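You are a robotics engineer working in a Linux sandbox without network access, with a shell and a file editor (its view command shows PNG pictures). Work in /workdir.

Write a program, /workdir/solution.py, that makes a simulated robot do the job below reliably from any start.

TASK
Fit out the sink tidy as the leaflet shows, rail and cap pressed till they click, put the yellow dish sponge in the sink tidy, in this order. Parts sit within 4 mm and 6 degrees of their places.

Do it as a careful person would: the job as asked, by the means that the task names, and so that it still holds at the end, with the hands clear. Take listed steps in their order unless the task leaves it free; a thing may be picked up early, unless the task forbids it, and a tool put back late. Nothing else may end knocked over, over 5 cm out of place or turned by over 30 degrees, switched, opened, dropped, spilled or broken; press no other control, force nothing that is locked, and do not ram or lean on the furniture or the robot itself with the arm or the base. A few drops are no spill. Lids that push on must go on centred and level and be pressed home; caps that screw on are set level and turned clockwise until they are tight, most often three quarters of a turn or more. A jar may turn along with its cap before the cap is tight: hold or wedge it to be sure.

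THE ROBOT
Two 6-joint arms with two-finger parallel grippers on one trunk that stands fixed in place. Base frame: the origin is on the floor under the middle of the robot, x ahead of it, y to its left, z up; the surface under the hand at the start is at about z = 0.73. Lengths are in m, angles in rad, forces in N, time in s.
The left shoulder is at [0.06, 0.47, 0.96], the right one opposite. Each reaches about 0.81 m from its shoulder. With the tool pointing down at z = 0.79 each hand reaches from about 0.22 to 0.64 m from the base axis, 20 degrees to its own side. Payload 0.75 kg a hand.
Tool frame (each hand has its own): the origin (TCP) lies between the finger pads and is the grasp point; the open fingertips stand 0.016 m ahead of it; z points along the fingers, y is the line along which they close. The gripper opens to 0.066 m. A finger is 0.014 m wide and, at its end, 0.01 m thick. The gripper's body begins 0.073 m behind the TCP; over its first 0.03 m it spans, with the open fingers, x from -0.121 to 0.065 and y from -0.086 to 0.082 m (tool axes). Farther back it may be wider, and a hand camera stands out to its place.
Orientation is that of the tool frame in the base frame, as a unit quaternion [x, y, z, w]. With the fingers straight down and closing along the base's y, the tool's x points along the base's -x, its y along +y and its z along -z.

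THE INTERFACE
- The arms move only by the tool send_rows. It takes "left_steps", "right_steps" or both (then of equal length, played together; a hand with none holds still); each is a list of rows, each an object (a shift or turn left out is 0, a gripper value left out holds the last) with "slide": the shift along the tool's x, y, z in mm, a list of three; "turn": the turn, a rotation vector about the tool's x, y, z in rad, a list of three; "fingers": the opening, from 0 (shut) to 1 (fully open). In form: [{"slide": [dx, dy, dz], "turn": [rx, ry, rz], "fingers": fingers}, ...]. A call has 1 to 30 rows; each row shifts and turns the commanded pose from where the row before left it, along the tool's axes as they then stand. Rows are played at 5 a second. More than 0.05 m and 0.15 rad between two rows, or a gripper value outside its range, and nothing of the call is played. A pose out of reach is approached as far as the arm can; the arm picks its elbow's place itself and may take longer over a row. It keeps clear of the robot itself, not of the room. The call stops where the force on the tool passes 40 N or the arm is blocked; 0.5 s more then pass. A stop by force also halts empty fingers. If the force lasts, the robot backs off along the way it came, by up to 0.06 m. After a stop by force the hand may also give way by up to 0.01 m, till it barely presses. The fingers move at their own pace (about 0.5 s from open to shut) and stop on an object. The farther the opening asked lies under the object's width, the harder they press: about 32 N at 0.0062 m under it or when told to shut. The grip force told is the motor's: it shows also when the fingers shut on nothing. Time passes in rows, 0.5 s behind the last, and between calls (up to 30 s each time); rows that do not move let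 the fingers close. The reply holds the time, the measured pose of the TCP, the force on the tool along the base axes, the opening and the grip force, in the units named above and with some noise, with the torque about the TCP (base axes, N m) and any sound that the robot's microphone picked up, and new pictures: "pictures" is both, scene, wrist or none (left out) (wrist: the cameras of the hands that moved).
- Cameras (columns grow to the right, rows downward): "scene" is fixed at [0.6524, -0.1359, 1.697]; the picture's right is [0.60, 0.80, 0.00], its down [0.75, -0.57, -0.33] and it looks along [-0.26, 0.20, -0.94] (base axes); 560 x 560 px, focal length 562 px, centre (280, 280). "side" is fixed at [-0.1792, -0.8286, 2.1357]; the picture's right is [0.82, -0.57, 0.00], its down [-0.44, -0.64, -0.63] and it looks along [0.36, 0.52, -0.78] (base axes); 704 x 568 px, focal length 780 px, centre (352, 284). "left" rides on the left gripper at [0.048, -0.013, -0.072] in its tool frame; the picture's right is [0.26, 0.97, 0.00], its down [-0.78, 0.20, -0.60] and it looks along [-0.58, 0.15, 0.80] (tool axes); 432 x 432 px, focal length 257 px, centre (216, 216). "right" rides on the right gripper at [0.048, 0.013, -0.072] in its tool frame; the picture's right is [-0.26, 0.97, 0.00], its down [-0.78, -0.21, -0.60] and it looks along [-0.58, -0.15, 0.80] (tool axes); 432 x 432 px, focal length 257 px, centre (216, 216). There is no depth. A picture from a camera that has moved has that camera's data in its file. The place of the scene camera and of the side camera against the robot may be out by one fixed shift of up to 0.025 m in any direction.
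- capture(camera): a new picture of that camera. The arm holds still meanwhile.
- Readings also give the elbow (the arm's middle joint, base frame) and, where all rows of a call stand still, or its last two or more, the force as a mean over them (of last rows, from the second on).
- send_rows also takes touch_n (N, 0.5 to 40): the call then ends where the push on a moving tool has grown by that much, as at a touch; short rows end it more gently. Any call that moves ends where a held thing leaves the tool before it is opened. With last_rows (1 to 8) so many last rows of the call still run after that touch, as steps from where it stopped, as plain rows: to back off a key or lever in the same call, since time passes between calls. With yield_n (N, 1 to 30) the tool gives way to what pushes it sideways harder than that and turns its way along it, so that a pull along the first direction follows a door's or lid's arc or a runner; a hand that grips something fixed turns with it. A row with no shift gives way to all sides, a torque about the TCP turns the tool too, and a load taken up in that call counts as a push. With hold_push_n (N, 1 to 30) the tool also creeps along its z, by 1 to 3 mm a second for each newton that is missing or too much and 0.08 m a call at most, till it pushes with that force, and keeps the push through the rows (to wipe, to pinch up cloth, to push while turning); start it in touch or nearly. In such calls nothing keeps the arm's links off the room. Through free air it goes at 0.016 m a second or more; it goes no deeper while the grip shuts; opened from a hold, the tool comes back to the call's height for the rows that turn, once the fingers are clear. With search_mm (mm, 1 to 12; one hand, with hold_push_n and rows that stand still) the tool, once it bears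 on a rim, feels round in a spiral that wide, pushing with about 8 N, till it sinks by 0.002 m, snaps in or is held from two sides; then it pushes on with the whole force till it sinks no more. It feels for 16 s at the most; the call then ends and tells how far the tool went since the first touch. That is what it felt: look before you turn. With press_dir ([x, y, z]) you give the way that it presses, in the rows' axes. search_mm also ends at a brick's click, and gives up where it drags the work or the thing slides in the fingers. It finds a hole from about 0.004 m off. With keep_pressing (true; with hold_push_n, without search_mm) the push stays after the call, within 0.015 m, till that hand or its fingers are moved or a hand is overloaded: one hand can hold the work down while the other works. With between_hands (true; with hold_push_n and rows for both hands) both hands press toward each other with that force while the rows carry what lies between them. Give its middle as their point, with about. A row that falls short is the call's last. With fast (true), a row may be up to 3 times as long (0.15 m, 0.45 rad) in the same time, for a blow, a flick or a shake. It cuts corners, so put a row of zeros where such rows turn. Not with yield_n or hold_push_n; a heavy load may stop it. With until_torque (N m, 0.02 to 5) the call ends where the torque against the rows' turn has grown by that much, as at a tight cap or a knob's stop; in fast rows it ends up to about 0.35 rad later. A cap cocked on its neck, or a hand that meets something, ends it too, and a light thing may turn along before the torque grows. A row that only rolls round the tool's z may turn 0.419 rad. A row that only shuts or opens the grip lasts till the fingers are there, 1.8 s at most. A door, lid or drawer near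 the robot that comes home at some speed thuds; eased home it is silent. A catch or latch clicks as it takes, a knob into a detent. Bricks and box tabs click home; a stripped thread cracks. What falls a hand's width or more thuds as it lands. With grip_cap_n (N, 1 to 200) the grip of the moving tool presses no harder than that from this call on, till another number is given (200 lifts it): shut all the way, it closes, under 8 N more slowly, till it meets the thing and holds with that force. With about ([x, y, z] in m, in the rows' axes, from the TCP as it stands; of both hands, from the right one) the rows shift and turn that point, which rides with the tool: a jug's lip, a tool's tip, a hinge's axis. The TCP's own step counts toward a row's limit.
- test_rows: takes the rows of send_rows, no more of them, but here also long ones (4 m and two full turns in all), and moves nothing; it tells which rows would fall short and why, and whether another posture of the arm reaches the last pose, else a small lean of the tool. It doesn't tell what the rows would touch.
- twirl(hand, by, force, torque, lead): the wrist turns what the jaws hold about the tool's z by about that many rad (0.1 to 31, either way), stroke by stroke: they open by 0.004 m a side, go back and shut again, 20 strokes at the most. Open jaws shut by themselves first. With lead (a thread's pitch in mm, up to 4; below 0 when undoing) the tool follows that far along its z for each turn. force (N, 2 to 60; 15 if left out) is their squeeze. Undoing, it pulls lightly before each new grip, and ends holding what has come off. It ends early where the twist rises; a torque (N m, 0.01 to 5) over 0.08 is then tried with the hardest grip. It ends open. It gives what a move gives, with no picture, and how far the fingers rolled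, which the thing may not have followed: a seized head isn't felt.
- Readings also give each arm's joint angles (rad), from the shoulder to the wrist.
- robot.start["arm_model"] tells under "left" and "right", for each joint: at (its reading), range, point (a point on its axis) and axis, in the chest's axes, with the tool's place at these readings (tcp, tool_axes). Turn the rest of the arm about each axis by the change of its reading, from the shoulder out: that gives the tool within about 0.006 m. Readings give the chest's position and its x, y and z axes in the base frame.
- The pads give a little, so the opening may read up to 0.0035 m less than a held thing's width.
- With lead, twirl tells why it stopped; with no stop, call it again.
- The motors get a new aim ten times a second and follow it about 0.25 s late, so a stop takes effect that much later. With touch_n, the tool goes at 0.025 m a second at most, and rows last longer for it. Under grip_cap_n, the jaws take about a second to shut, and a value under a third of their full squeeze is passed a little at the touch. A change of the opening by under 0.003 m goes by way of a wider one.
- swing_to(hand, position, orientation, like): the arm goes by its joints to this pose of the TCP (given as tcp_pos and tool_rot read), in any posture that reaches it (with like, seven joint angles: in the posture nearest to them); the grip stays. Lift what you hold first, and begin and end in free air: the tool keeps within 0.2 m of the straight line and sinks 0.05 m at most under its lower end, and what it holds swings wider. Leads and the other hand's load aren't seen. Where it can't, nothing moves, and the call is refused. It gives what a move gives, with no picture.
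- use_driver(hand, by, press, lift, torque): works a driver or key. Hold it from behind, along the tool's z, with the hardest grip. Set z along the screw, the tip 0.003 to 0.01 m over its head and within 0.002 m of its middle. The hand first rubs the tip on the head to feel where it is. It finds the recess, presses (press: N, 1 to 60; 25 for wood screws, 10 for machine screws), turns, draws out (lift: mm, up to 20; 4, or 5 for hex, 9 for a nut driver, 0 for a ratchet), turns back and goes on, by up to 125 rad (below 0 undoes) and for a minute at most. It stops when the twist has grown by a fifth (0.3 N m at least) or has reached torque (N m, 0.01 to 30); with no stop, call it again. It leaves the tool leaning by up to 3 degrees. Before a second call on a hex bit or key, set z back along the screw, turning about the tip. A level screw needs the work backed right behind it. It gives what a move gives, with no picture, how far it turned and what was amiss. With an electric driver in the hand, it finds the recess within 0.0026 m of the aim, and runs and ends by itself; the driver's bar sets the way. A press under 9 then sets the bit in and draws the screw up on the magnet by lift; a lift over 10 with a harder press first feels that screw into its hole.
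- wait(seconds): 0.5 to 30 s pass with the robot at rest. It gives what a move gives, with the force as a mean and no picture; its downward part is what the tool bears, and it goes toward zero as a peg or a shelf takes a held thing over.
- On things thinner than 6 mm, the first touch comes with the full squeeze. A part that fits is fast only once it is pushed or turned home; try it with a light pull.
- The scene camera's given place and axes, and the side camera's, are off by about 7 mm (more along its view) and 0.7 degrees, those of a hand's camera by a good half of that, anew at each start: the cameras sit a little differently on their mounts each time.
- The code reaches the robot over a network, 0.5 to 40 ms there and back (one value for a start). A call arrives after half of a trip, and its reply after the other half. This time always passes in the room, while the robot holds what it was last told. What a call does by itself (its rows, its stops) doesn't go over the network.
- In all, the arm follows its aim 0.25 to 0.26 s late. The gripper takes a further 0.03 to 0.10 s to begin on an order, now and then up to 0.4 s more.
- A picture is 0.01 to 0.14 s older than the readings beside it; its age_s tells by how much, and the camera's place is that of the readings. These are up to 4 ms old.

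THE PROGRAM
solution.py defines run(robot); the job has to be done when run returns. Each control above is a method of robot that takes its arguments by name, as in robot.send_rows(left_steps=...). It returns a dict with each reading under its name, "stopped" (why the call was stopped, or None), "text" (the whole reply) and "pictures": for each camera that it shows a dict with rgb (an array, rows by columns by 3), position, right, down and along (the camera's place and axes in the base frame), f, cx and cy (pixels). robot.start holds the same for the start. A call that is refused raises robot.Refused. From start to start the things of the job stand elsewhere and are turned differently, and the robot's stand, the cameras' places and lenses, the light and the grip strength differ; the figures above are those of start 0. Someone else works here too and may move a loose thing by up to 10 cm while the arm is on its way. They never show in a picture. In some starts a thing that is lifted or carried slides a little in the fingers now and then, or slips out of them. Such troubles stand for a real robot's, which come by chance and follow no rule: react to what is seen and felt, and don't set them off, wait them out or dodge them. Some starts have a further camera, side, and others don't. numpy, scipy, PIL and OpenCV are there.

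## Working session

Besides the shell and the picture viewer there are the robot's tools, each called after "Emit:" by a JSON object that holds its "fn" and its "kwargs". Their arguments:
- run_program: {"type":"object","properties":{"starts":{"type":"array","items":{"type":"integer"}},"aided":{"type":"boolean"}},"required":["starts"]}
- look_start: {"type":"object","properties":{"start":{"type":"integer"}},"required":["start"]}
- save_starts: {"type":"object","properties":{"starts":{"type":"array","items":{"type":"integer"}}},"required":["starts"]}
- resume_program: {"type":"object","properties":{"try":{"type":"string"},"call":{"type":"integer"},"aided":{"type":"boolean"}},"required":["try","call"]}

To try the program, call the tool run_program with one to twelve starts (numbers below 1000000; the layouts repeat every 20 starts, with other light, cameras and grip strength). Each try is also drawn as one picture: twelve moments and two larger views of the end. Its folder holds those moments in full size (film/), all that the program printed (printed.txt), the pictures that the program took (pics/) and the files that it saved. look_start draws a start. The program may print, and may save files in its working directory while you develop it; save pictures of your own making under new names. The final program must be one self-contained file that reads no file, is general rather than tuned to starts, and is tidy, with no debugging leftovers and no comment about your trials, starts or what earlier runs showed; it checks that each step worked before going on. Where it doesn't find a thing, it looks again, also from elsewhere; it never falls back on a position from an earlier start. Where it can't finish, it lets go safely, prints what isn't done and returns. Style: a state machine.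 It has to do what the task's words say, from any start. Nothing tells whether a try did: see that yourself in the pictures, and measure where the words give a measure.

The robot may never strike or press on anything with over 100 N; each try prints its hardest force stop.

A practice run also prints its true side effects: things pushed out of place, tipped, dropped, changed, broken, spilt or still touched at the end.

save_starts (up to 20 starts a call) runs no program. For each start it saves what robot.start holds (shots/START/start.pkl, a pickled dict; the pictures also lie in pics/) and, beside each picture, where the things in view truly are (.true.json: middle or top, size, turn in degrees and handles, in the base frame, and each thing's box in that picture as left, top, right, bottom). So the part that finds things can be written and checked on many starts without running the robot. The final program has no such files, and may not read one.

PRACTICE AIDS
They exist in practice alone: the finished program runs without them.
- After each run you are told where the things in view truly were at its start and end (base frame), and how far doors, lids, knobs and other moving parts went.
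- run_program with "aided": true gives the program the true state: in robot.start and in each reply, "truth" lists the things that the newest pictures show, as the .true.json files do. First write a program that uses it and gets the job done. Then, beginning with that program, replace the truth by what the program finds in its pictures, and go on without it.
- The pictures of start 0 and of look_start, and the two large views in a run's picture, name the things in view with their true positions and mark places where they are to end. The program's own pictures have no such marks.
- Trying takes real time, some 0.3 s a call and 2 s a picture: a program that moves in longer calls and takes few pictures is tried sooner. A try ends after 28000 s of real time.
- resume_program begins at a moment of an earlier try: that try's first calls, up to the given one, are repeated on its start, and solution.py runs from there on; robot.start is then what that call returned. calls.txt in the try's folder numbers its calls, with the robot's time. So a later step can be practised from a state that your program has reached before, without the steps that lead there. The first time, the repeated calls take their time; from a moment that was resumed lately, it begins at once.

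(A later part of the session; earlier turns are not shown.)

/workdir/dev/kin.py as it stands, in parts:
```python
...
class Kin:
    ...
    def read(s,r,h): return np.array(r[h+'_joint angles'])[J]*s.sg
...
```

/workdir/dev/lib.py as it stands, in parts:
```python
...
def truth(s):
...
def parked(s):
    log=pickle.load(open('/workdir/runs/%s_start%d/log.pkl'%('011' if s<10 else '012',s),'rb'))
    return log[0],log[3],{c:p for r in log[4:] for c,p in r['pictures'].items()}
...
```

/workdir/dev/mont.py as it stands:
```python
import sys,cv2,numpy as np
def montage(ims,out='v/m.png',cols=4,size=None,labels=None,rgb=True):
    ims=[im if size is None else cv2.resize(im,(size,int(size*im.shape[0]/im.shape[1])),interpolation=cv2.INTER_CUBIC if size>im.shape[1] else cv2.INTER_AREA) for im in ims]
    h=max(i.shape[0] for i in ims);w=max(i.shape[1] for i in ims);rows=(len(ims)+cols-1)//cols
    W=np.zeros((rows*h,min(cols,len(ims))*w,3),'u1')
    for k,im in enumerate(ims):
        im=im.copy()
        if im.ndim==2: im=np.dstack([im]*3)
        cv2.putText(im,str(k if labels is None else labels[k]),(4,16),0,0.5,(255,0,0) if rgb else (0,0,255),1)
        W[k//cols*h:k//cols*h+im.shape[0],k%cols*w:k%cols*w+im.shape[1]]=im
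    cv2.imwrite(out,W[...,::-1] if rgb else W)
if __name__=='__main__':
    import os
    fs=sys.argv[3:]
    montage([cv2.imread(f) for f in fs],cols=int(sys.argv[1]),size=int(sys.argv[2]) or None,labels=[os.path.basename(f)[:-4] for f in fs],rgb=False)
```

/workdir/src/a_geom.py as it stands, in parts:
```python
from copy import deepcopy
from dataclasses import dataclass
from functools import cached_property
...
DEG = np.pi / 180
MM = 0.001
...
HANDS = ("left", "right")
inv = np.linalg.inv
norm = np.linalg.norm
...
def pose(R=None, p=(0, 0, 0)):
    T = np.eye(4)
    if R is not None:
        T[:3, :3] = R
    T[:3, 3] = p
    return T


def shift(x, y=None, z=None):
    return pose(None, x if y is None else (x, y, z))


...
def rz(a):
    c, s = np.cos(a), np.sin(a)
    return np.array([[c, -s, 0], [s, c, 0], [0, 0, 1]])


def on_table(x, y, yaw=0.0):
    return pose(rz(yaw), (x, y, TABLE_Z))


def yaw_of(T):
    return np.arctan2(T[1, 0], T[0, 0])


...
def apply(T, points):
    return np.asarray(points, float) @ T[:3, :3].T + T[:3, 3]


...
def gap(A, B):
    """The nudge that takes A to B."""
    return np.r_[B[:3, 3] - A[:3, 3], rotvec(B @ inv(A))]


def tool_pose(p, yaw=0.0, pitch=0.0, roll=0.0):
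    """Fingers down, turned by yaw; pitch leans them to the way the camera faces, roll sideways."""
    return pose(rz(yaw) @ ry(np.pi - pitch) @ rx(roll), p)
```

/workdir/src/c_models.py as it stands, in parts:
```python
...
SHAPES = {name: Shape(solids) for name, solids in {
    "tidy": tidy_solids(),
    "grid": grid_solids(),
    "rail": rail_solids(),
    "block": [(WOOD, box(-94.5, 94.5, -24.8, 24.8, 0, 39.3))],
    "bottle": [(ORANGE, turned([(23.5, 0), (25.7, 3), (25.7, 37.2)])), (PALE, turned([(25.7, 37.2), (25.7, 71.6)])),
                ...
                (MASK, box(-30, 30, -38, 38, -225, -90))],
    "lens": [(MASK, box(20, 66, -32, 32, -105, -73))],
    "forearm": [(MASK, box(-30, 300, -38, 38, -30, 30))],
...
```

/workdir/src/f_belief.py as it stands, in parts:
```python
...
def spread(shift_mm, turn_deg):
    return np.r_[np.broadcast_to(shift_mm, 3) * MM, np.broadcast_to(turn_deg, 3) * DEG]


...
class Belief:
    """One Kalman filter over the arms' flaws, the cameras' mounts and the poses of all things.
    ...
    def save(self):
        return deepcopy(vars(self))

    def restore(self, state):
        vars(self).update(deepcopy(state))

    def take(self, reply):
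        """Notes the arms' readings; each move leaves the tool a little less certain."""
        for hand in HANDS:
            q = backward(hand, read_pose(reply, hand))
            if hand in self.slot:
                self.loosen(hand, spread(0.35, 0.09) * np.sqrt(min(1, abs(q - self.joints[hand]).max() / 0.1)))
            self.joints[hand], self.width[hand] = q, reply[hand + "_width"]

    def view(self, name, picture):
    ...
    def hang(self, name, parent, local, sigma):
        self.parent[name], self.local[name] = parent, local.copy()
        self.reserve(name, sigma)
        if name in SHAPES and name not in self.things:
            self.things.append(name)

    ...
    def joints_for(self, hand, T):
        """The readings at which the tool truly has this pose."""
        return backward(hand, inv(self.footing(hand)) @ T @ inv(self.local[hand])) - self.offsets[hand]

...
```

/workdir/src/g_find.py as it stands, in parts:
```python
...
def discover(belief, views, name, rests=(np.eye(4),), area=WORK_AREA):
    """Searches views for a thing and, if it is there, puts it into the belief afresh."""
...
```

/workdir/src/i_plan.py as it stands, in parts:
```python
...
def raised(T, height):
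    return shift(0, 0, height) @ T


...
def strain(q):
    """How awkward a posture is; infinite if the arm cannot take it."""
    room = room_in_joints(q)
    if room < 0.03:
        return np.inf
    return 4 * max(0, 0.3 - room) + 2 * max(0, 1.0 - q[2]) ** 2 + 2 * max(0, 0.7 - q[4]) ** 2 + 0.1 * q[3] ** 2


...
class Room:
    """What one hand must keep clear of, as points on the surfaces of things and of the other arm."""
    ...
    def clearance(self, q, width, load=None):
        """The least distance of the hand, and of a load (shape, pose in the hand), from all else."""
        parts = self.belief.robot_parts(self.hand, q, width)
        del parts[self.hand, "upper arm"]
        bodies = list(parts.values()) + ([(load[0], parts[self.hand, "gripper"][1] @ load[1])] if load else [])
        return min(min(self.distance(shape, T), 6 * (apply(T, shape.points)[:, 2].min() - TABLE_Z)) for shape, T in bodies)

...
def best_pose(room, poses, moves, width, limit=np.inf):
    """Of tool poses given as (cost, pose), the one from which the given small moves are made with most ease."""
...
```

View /workdir/v/a.png

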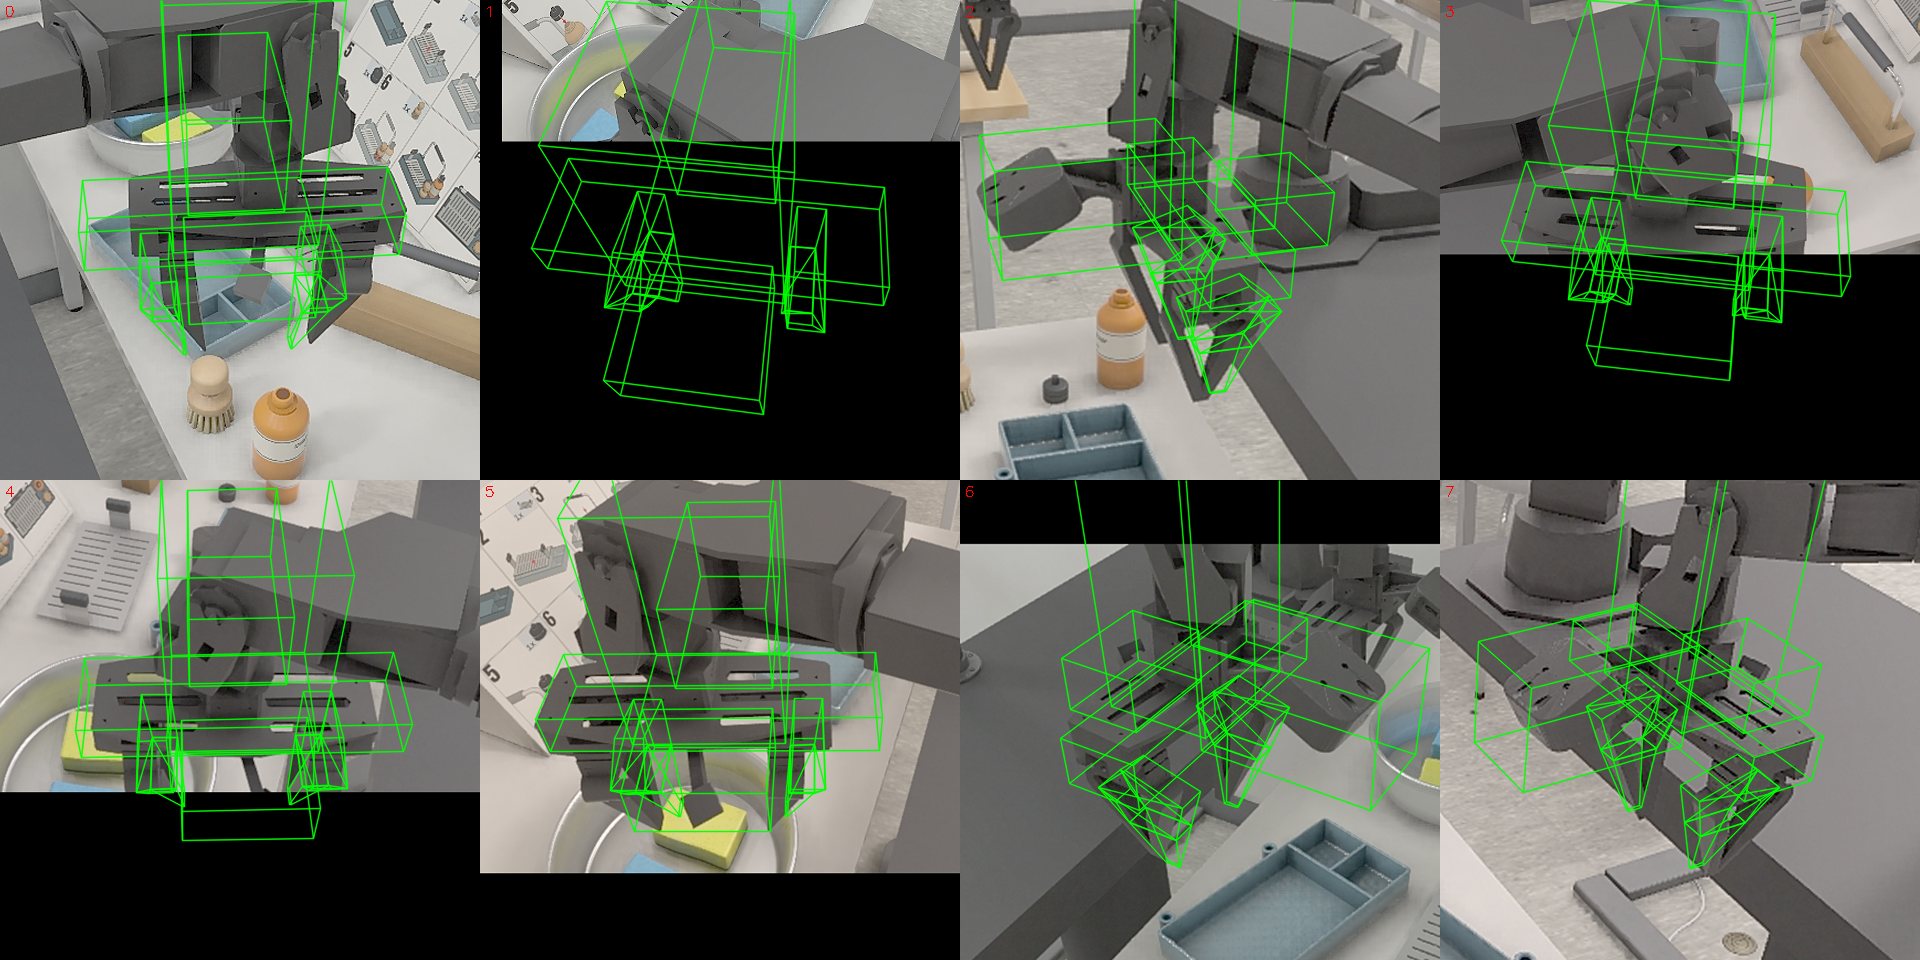

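```bash
cd /workdir && cat > src/j_steps.py <<'E'
# ---------------------------------------------------------------- the steps of the leaflet

def spins(count):
    return [pose(rz(2 * np.pi * k / count)) for k in range(count)]


def seats(points, count):
    """Poses of a thing on its base, each with a cost for being off the first point."""
    return [((norm(np.subtract(point, points[0])) / 32) ** 2, shift(np.array(point) * MM) @ spin)
            for point in points for spin in spins(count)]


def grasps(points, yaws=(0,), pitches=(-30, -15, 0, 10, 20, 30, 40), rolls=(0,)):
    """Tool poses in a thing's frame, each with a cost for its lean and for being off the first point."""
    return [(cost + (pitch / 45) ** 2 + (roll / 35) ** 2, tool_pose(T[:3, 3], yaw * DEG, pitch * DEG, roll * DEG))
            for (cost, T), yaw, pitch, roll in product(seats(points, 1), yaws, pitches, rolls)]


@dataclass
class Step:
    name: str
    base: str           # the thing that it goes into or onto, or None for the table
    seats: list         # (cost, pose on the base) when it is home
    symmetry: list
    grasps: list
    square: tuple       # its axes that shut fingers turn square to the line along which they close
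    width: float        # between the fingers
    depth: float        # from first meeting the base to being home
    marks: list         # points of the base at which it enters, in mm
    clicks: bool = False

    @property
    def wide(self):
        return min(self.width + 0.02, FULL_WIDTH)

    @property
    def loose(self):
        return self.width + 0.009

    def nearest_seat(self, local):
        """The seat that is closest to a pose on the base."""
        if self.name in ROUND:
            return pose(rz(yaw_of(local)), self.seats[0][1][:3, 3])
        return min((seat for _, seat in self.seats), key=lambda seat: norm(gap(seat, local) * [1, 1, 1, 0.1, 0.1, 0.1]))


STEPS = [
    Step("grid", "tidy", seats([(-30.5, 0, 4)], 2), spins(2), grasps([(87, 0, 53)], (90, -90)), (1, 2), 0.0116, 0.031,
         [(x, y, 45) for x in (-119, 58) for y in (-57, 57)]),
    Step("rail", "tidy", seats([(-31.1, 73.6, 5)], 2), spins(2),
         grasps([(0, 0, 111), (-30, 0, 111)], (0,), (-15, 0, 10, 20, 30, 40, 48), (-40, -28, -15, 0, 15, 28, 40)), (0,),
         0.0144, 0.03, [(x, 73.6, z) for x in (-106.2, 44) for z in (37, 70)], clicks=True),
    Step("bottle", "tidy", seats([(94.5, 31.2, 3)], 24), spins(24), grasps([(0, 0, 68), (0, 0, 80)]), (2,), 0.0514, 0.032,
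         [(94.5, 31.2, 40)]),
    Step("cap", "bottle", seats([(0, 0, 96.9)], 24), spins(24), grasps([(0, 0, 19)]), (2,), 0.0272, 0.0095,
         [(0, 0, 108)], clicks=True),
    Step("brush", "tidy", seats([(94.5, -31.2, 3)], 24), spins(24), grasps([(0, 0, 70)]), (2,), 0.0374, 0.032,
         [(94.5, -31.2, 40)]),
    Step("sponge", "tidy", seats([(-30, 0, 11), (-45, 0, 11), (-15, 0, 11), (-45, 0, 21), (-15, 0, 21)], 24), spins(2),
         grasps([(0, 0, 29), (-15, 0, 29), (15, 0, 29)]), (0, 2), 0.054, 0.024, [(-30, 0, 40)]),
]
HOVER = 0.012
EASY = 3.0


def plan_place(room, step, grasp, limit=np.inf):
    """The cost and the tool pose of the easiest way to seat a thing that is held with this grasp."""
    base = room.belief.pose(step.base)
    return best_pose(room, [(cost, base @ seat @ grasp) for cost, seat in step.seats],
                     (lambda T: raised(T, step.depth + HOVER), backed), step.loose, limit)


def plan_pick(belief, step, limit=np.inf):
    """The cost, hand and grasp that make both taking and seating the thing easiest."""
    rooms = {hand: Room(belief, hand, without=[step.name]) for hand in HANDS}
    thing, best = belief.pose(step.name), (np.inf, None, None)
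    for lean, grasp in sorted(step.grasps, key=lambda entry: entry[0]):
        for hand, room in rooms.items():
            taking, T = best_pose(room, [(lean, thing @ spin @ grasp) for spin in step.symmetry],
                                  (backed, lambda T: raised(T, 0.05)), step.wide, limit)
            cost = taking + plan_place(room, step, grasp, limit - taking)[0] if taking < limit else np.inf
            if cost < limit:
                best, limit = (cost, hand, inv(thing) @ T), cost
    return best


def free_spots(belief, name, ground):
    """Places on the known part of the table with room for a thing, from those that both hands reach best."""
    dots = np.vstack([apply(belief.pose(other), SHAPES[other].dots) for other in belief.things if other != name])[:, :2]
    radius, chosen = norm(SHAPES[name].points[:, :2], axis=1).max(), []
    spots = np.mgrid[0.2:0.7:0.02, -0.5:0.5:0.02].reshape(2, -1).T
    spots = spots[(spots @ ground[:, :2].T + ground[:, 2]).max(1) < -radius]
    for spot in sorted(spots, key=lambda spot: max(norm(spot - SHOULDER[hand][:2]) for hand in HANDS)):
        if norm(dots - spot, axis=1).min() > radius + 0.02 and all(norm(spot - other) > 0.05 for other in chosen):
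            chosen.append(spot)
    return [on_table(*spot) for spot in chosen[:8]]


def plan_move(belief, step, ground):
    """The step, hand and grasp for the next move: straight home, or to a spot from which that is easier."""
    least, hand, grasp = plan_pick(belief, step)
    best, before = (step, hand, grasp), belief.save()
    note("direct", step.name, least, hand)  # dev
    if least > EASY and step.name != "rail":
        least -= 0.5
        for spot in free_spots(belief, step.name, ground):
            belief.hang(step.name, None, spot, spread(1, 1))
            second = plan_pick(belief, step, min(least, EASY))[0]
            belief.restore(before)
            if second < least:
                detour = replace(step, base=None, seats=[(0, spot @ spin) for spin in step.symmetry], depth=0.01, clicks=False)
                first, hand, grasp = plan_pick(belief, detour, least - second)
                note("detour", spot[:2, 3], first, second)  # dev
                if hand:
                    best, least = (detour, hand, grasp), first + second
    return best


E
sed -i 's/import dataclass/import dataclass, replace/' src/a_geom.py
sed -i 's/"lens": \[(MASK, box(20, 66, -32, 32, -105, -73))\]/"lens": [(MASK, box(36, 66, -26, 26, -98, -71))]/' src/c_models.py
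cat > dev/p1.py <<'E'
exec(open("/workdir/dev/lib.py").read())
def note(*a): pass
from multiprocessing import Pool
def one(s):
    st,rep,pics=parked(s);B=Belief(st);B.take(rep);tr=truth(s);t=time.time()
    discover(B,[B.view('scene',pics['scene'])],'leaflet')
    if 'bowl' not in tr: tr['bowl']=on_table(*(tr['sponge'][:2,3]+[0,.042]))
    for n,T in tr.items():
        if n!='leaflet': B.hang(n,None,T,spread(.5,.3))
    out=[];ground=ConvexHull(np.vstack([apply(B.pose(n),SHAPES[n].points[SHAPES[n].points[:,2]<.005])[:,:2] for n in B.things if n!='stand'])).equations
    for step in STEPS:
      for k in range(2):
        mv,h,G=plan_move(B,step,ground)
        if h is None: out.append(step.name+' NONE');mv=step
        else:
            room=Room(B,h,without=[step.name]);c,T=plan_place(room,mv,G);P=B.pose(step.name)@G
            pit=np.arcsin(-G[2,0])/DEG;rol=np.arcsin(G[2,1])/DEG;q=B.joints_for(h,P)
            if c>.6 or strain(q)>.6 or mv is not step or k or abs(pit)>25: out.append('%s%s %s p%.0f%s %.1f/%.0f+%.1f/%.0f'%(step.name[:3],'' if mv is step else '->%s'%T[:2,3],h[0],pit,' r%.0f'%rol if abs(rol)>1 else '',strain(q),1e3*room.clearance(q,step.wide),c,1e3*room.clearance(B.joints_for(h,T),step.loose)))
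        B.hang(step.name,mv.base,mv.seats[0][1],spread(.5,.3))
        if mv is step: break
    print(s,'%.0fs'%(time.time()-t),' | '.join(out),flush=True)
Pool(2).map(one,list(map(int,sys.argv[1:] or range(20))),1)
E
./py dev/p1.py
```

```text
1 5s gri r p-15 0.9/33+0.7/7 | spo l p20 0.0/3+1.4/12
0 12s rai r p30 r-13 0.0/44+0.4/50
2 9s rai r p30 r-13 0.0/44+0.0/50 | bru r p30 0.4/42+0.1/14
3 4s gri r p-30 0.0/13+1.0/8 | spo l p20 0.1/4+1.3/12
4 7s rai r p30 r-13 0.0/44+0.3/50
5 7s rai r p40 r-21 0.1/40+0.8/40 | cap r p-30 0.0/30+0.4/8
6 4s gri r p-30 0.5/17+0.5/8 | spo l p10 0.0/7+1.0/9
8 4s gri r p10 0.7/8+0.8/6
9 4s gri r p-15 0.0/18+0.7/7 | spo l p20 0.0/4+1.3/12
7 11s gri l p0 0.2/49+0.7/6 | spo l p0 0.0/7+0.8/8
10 7s gri l p-30 1.0/7+0.3/9 | cap r p30 1.1/6+0.8/6 | spo l p20 0.0/4+0.6/12
12 5s gri r p-30 0.2/17+0.5/8 | spo l p20 0.0/8+1.0/15
11 17s gri r p20 0.1/16+0.7/6 | bru r p10 0.1/20+0.8/7 | sponge NONE
13 10s gri l p0 0.0/32+0.7/6 | cap r p-30 0.0/11+0.4/9
15 6s gri r p20 0.0/28+0.8/6
16 7s gri r p-15 0.4/16+0.6/7 | spo l p10 0.0/7+1.3/9
14 31s gri l p-30 0.1/15+0.5/8 | bot r p-30 0.0/32+1.3/7 | cap r p-30 0.0/18+0.7/8 | bru->[ 0.54 -0.  ] r p30 0.0/36+0.7/35 | bru l p30 0.7/30+0.7/11 | spo l p10 0.3/6+2.5/5
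17 21s bru->[ 0.32 -0.18] r p40 0.9/9+0.0/25 | bru r p0 0.0/17+0.0/18
18 10s gri l p10 0.0/16+0.8/6 | cap r p-30 0.0/7+0.4/9 | spo l p0 0.2/7+0.8/8
19 17s gri l p-30 0.9/16+1.1/8 | bot r p10 0.0/43+0.7/12 | cap r p-15 0.0/22+0.7/7 | bru->[0.56 0.  ] r p40 0.0/50+0.7/31 | bru l p30 1.2/28+0.6/11 | sponge NONE
```

```bash
cd /workdir && ls -la . src dev && wc -l src/*.py && cat src/a_geom.py src/b_shape.py
```

```text
.:
total 56
drwxr-xr-x  9 agent agent 4096 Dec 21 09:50 .
drwxr-xr-x 22 root  root  4096 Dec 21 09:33 ..
drwxr-xr-x  2 agent agent 4096 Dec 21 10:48 dev
-rw-r--r--  1 agent agent  850 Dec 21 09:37 leaf.py
drwxr-xr-x  2 agent agent 4096 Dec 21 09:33 pics
-rwxr-xr-x  1 agent agent  164 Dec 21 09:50 py
drwxr-xr-x 33 agent agent 4096 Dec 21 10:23 runs
drwxr-xr-x 22 agent agent 4096 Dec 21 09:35 shots
-rw-r--r--  1 agent agent 2368 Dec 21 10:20 solution.py
drwxr-xr-x  2 agent agent 4096 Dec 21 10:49 src
drwxr-xr-x  3 agent agent 4096 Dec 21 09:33 start0
-rw-r--r--  1 agent agent  737 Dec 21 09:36 tab.py
drwxr-xr-x  2 agent agent 4096 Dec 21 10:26 v

dev:
total 92164
drwxr-xr-x 2 agent agent     4096 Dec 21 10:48 .
drwxr-xr-x 9 agent agent     4096 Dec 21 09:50 ..
-rw-r--r-- 1 agent agent     3927 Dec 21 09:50 ba.py
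-rw-r--r-- 1 agent agent      698 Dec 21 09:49 ba1.py
-rw-r--r-- 1 agent agent      560 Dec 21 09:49 ba2.py
-rw-r--r-- 1 agent agent      704 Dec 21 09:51 ba3.py
-rw-r--r-- 1 agent agent     1174 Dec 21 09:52 ba4.py
-rw-r--r-- 1 agent agent      376 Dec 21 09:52 ba5.py
-rw-r--r-- 1 agent agent     2038 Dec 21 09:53 dim.json
-rw-r--r-- 1 agent agent      479 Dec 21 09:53 err.py
-rw-r--r-- 1 agent agent     1558 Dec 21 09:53 err2.py
-rw-r--r-- 1 agent agent     1656 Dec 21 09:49 fm.py
-rw-r--r-- 1 agent agent     1232 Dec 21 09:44 fric.py
-rw-r--r-- 1 agent agent      961 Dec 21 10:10 g0.py
-rw-r--r-- 1 agent agent      239 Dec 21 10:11 g1.py
-rw-r--r-- 1 agent agent     1112 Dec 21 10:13 g2.py
-rw-r--r-- 1 agent agent     1195 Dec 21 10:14 g3.py
-rw-r--r-- 1 agent agent     1548 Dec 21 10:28 g4.py
-rw-r--r-- 1 agent agent      511 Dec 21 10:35 g5.py
-rw-r--r-- 1 agent agent     1534 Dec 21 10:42 g6.py
-rw-r--r-- 1 agent agent     3717 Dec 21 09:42 kin.py
-rw-r--r-- 1 agent agent     2979 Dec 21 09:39 kin0.py
-rw-r--r-- 1 agent agent     2745 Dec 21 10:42 lib.py
-rw-r--r-- 1 agent agent     1241 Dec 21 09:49 lib0.py
-rw-r--r-- 1 agent agent     3788 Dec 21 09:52 models.py
-rw-r--r-- 1 agent agent      958 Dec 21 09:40 mont.py
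-rw-r--r-- 1 agent agent      850 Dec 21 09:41 ov0.py
-rw-r--r-- 1 agent agent     1426 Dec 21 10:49 p1.py
-rw-r--r-- 1 agent agent     1705 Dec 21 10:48 p2.py
-rw-r--r-- 1 agent agent 94225795 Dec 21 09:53 st.pkl
-rw-r--r-- 1 agent agent      681 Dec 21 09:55 stiff.py
-rw-r--r-- 1 agent agent      485 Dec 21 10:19 t1.py
-rw-r--r-- 1 agent agent      325 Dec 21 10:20 t2.py
-rw-r--r-- 1 agent agent      219 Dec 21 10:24 t3.py
-rw-r--r-- 1 agent agent      367 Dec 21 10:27 t4.py
-rw-r--r-- 1 agent agent      127 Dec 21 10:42 t5.py
-rw-r--r-- 1 agent agent      803 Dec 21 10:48 t6.py

src:
total 88
drwxr-xr-x 2 agent agent  4096 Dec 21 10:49 .
drwxr-xr-x 9 agent agent  4096 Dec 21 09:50 ..
-rw-r--r-- 1 agent agent  2049 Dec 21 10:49 a_geom.py
-rw-r--r-- 1 agent agent  4195 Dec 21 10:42 b_shape.py
-rw-r--r-- 1 agent agent  4791 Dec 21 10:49 c_models.py
-rw-r--r-- 1 agent agent  8554 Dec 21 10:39 d_view.py
-rw-r--r-- 1 agent agent  2146 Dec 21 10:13 e_kin.py
-rw-r--r-- 1 agent agent 11589 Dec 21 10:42 f_belief.py
-rw-r--r-- 1 agent agent  7919 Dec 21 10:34 g_find.py
-rw-r--r-- 1 agent agent  4525 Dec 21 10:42 h_arm.py
-rw-r--r-- 1 agent agent  6607 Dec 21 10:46 i_plan.py
-rw-r--r-- 1 agent agent  5977 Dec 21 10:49 j_steps.py
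   92 src/a_geom.py
   88 src/b_shape.py
   82 src/c_models.py
  156 src/d_view.py
   45 src/e_kin.py
  241 src/f_belief.py
  146 src/g_find.py
  105 src/h_arm.py
  138 src/i_plan.py
  118 src/j_steps.py
 1211 total
from copy import deepcopy
from dataclasses import dataclass, replace
from functools import cached_property
from itertools import product

import cv2
import numpy as np
from scipy.ndimage import distance_transform_edt, map_coordinates, maximum_filter
from scipy.spatial import ConvexHull
from scipy.spatial.transform import Rotation

DEG = np.pi / 180
MM = 0.001
TABLE_Z = 0.73
UP = np.array([0.0, 0.0, 1.0])
HANDS = ("left", "right")
inv = np.linalg.inv
norm = np.linalg.norm


# ---------------------------------------------------------------- poses

def rot(v):
    return cv2.Rodrigues(np.asarray(v, float))[0]


def rotvec(T):
    return Rotation.from_matrix(T[:3, :3]).as_rotvec()


def pose(R=None, p=(0, 0, 0)):
    T = np.eye(4)
    if R is not None:
        T[:3, :3] = R
    T[:3, 3] = p
    return T


def shift(x, y=None, z=None):
    return pose(None, x if y is None else (x, y, z))


def rx(a):
    c, s = np.cos(a), np.sin(a)
    return np.array([[1, 0, 0], [0, c, -s], [0, s, c]])


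def ry(a):
    c, s = np.cos(a), np.sin(a)
    return np.array([[c, 0, s], [0, 1, 0], [-s, 0, c]])


def rz(a):
    c, s = np.cos(a), np.sin(a)
    return np.array([[c, -s, 0], [s, c, 0], [0, 0, 1]])


def on_table(x, y, yaw=0.0):
    return pose(rz(yaw), (x, y, TABLE_Z))


def yaw_of(T):
    return np.arctan2(T[1, 0], T[0, 0])


def tilt_of(T):
    return np.arccos(np.clip(T[2, 2], -1, 1))


def wrap(a, period=2 * np.pi):
    return (a + period / 2) % period - period / 2


def apply(T, points):
    return np.asarray(points, float) @ T[:3, :3].T + T[:3, 3]


def nudge(T, d):
    """T shifted by d[:3] and turned by d[3:] about its own origin, in base axes."""
    return pose(rot(d[3:]) @ T[:3, :3], T[:3, 3] + d[:3])


def gap(A, B):
    """The nudge that takes A to B."""
    return np.r_[B[:3, 3] - A[:3, 3], rotvec(B @ inv(A))]


def tool_pose(p, yaw=0.0, pitch=0.0, roll=0.0):
    """Fingers down, turned by yaw; pitch leans them to the way the camera faces, roll sideways."""
    return pose(rz(yaw) @ ry(np.pi - pitch) @ rx(roll), p)


# ---------------------------------------------------------------- shapes

NOTHING, BLUE, ORANGE, WOOD, BLACK, YELLOW, PALE, STEEL, SLOT, RIM, HOLE, CHROME, BRISTLE, INK, MASK = range(15)


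class Shape:
    """A rigid union of convex solids, each given as (material, corner points)."""

    def __init__(self, solids):
        self.solids = [points for _, points in solids]
        self.points = np.vstack(self.solids)
        self.material = np.array([m for m, _ in solids])
        planes, first, edges, faces, owner, count = [], [], [], [], [], 0
        for k, (_, points) in enumerate(solids):
            hull = ConvexHull(points)
            first.append(sum(map(len, planes)))
            planes.append(np.unique(hull.equations.round(6), axis=0))
            for i, j in np.argwhere(hull.neighbors > np.arange(len(hull.neighbors))[:, None]):
                a, b = hull.equations[i], hull.equations[hull.neighbors[i, j]]
                if a[:3] @ b[:3] < 0.99999:
                    edges.append(np.delete(hull.simplices[i], j) + count)
                    faces.append((a, b))
                    owner.append(k)
            count += len(points)
        self.planes, self.first = np.vstack(planes), np.array(first)
        self.edges, self.faces, self.owner = np.array(edges), np.array(faces), np.array(owner)
        self.centres = np.array([np.mean(p, axis=0) for _, p in solids])
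        self.middle = (self.points.min(0) + self.points.max(0)) / 2
        self.radius = norm(self.points - self.middle, axis=1).max()

    @cached_property
    def dots(self):
        """Points all over the surface."""
        spacing, dots = np.clip(self.radius / 18, 0.005, 0.015), []
        for corners in self.solids:
            for a, b, c in corners[ConvexHull(corners).simplices]:
                n = 1 + int(max(norm(b - a), norm(c - a)) / spacing)
                u, v = np.triu_indices(n + 1)
                dots.append(a + np.outer(u, b - a) / n + np.outer(n - v, c - a) / n)
        dots = np.vstack(dots)
        return dots[np.unique((dots / spacing).round(), axis=0, return_index=True)[1]]

    def cast(self, origin, rays):
        """Depth and solid that each ray meets first; inf where it meets none."""
        depth, solid = np.full(len(rays), np.inf), np.zeros(len(rays), int)
        near = norm(np.cross(rays, self.middle - origin), axis=1) < self.radius * norm(rays, axis=1)
        if near.any():
            slope = self.planes[:, :3].astype("f4") @ rays[near].T.astype("f4") + np.float32(1e-12)
            t = -(self.planes @ np.r_[origin, 1]).astype("f4")[:, None] / slope
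            enter = np.maximum.reduceat(np.where(slope < 0, t, -9), self.first)
            leave = np.minimum.reduceat(np.where(slope > 0, t, 9), self.first)
            enter = np.where((enter < leave) & (enter > 0), enter, np.inf)
            depth[near], solid[near] = enter.min(0), enter.argmin(0)
        return depth, solid

    def distance(self, points):
        """A lower bound of each point's distance from the shape, below zero inside."""
        return np.maximum.reduceat(self.planes[:, :3] @ points.T + self.planes[:, 3:], self.first).min(0)


def box(x0, x1, y0, y1, z0, z1):
    return MM * np.array([(x, y, z) for x in (x0, x1) for y in (y0, y1) for z in (z0, z1)], float)


def disc(r, z, x=0.0, y=0.0, n=24):
    a = np.arange(n) * 2 * np.pi / n
    r = r * (1 + 3.3 / n ** 2)
    return MM * np.c_[x + r * np.cos(a), y + r * np.sin(a), np.full(n, z)]


def turned(profile, x=0.0, y=0.0, n=24):
    """A convex solid of revolution from (radius, height) pairs."""
    return np.vstack([disc(r, z, x, y, n) for r, z in profile])


def rounded(hx, hy, r, z, x=0.0, y=0.0):
    a = np.array([k * 90 + j * 30 for k in range(4) for j in range(4)]) * DEG
    sx, sy = np.repeat([1, -1, -1, 1], 4), np.repeat([1, 1, -1, -1], 4)
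    return MM * np.c_[x + sx * (hx - r) + r * np.cos(a), y + sy * (hy - r) + r * np.sin(a), np.full(16, z)]


def rod(a, b, r, n=16):
    a, b = np.array(a, float) * MM, np.array(b, float) * MM
    u = (b - a) / norm(b - a)
    circle = disc(r, 0, n=n) @ np.array([np.cross([0, 1, 0], u), [0, 1, 0], u])
    return np.vstack([a + circle, b + circle])
```

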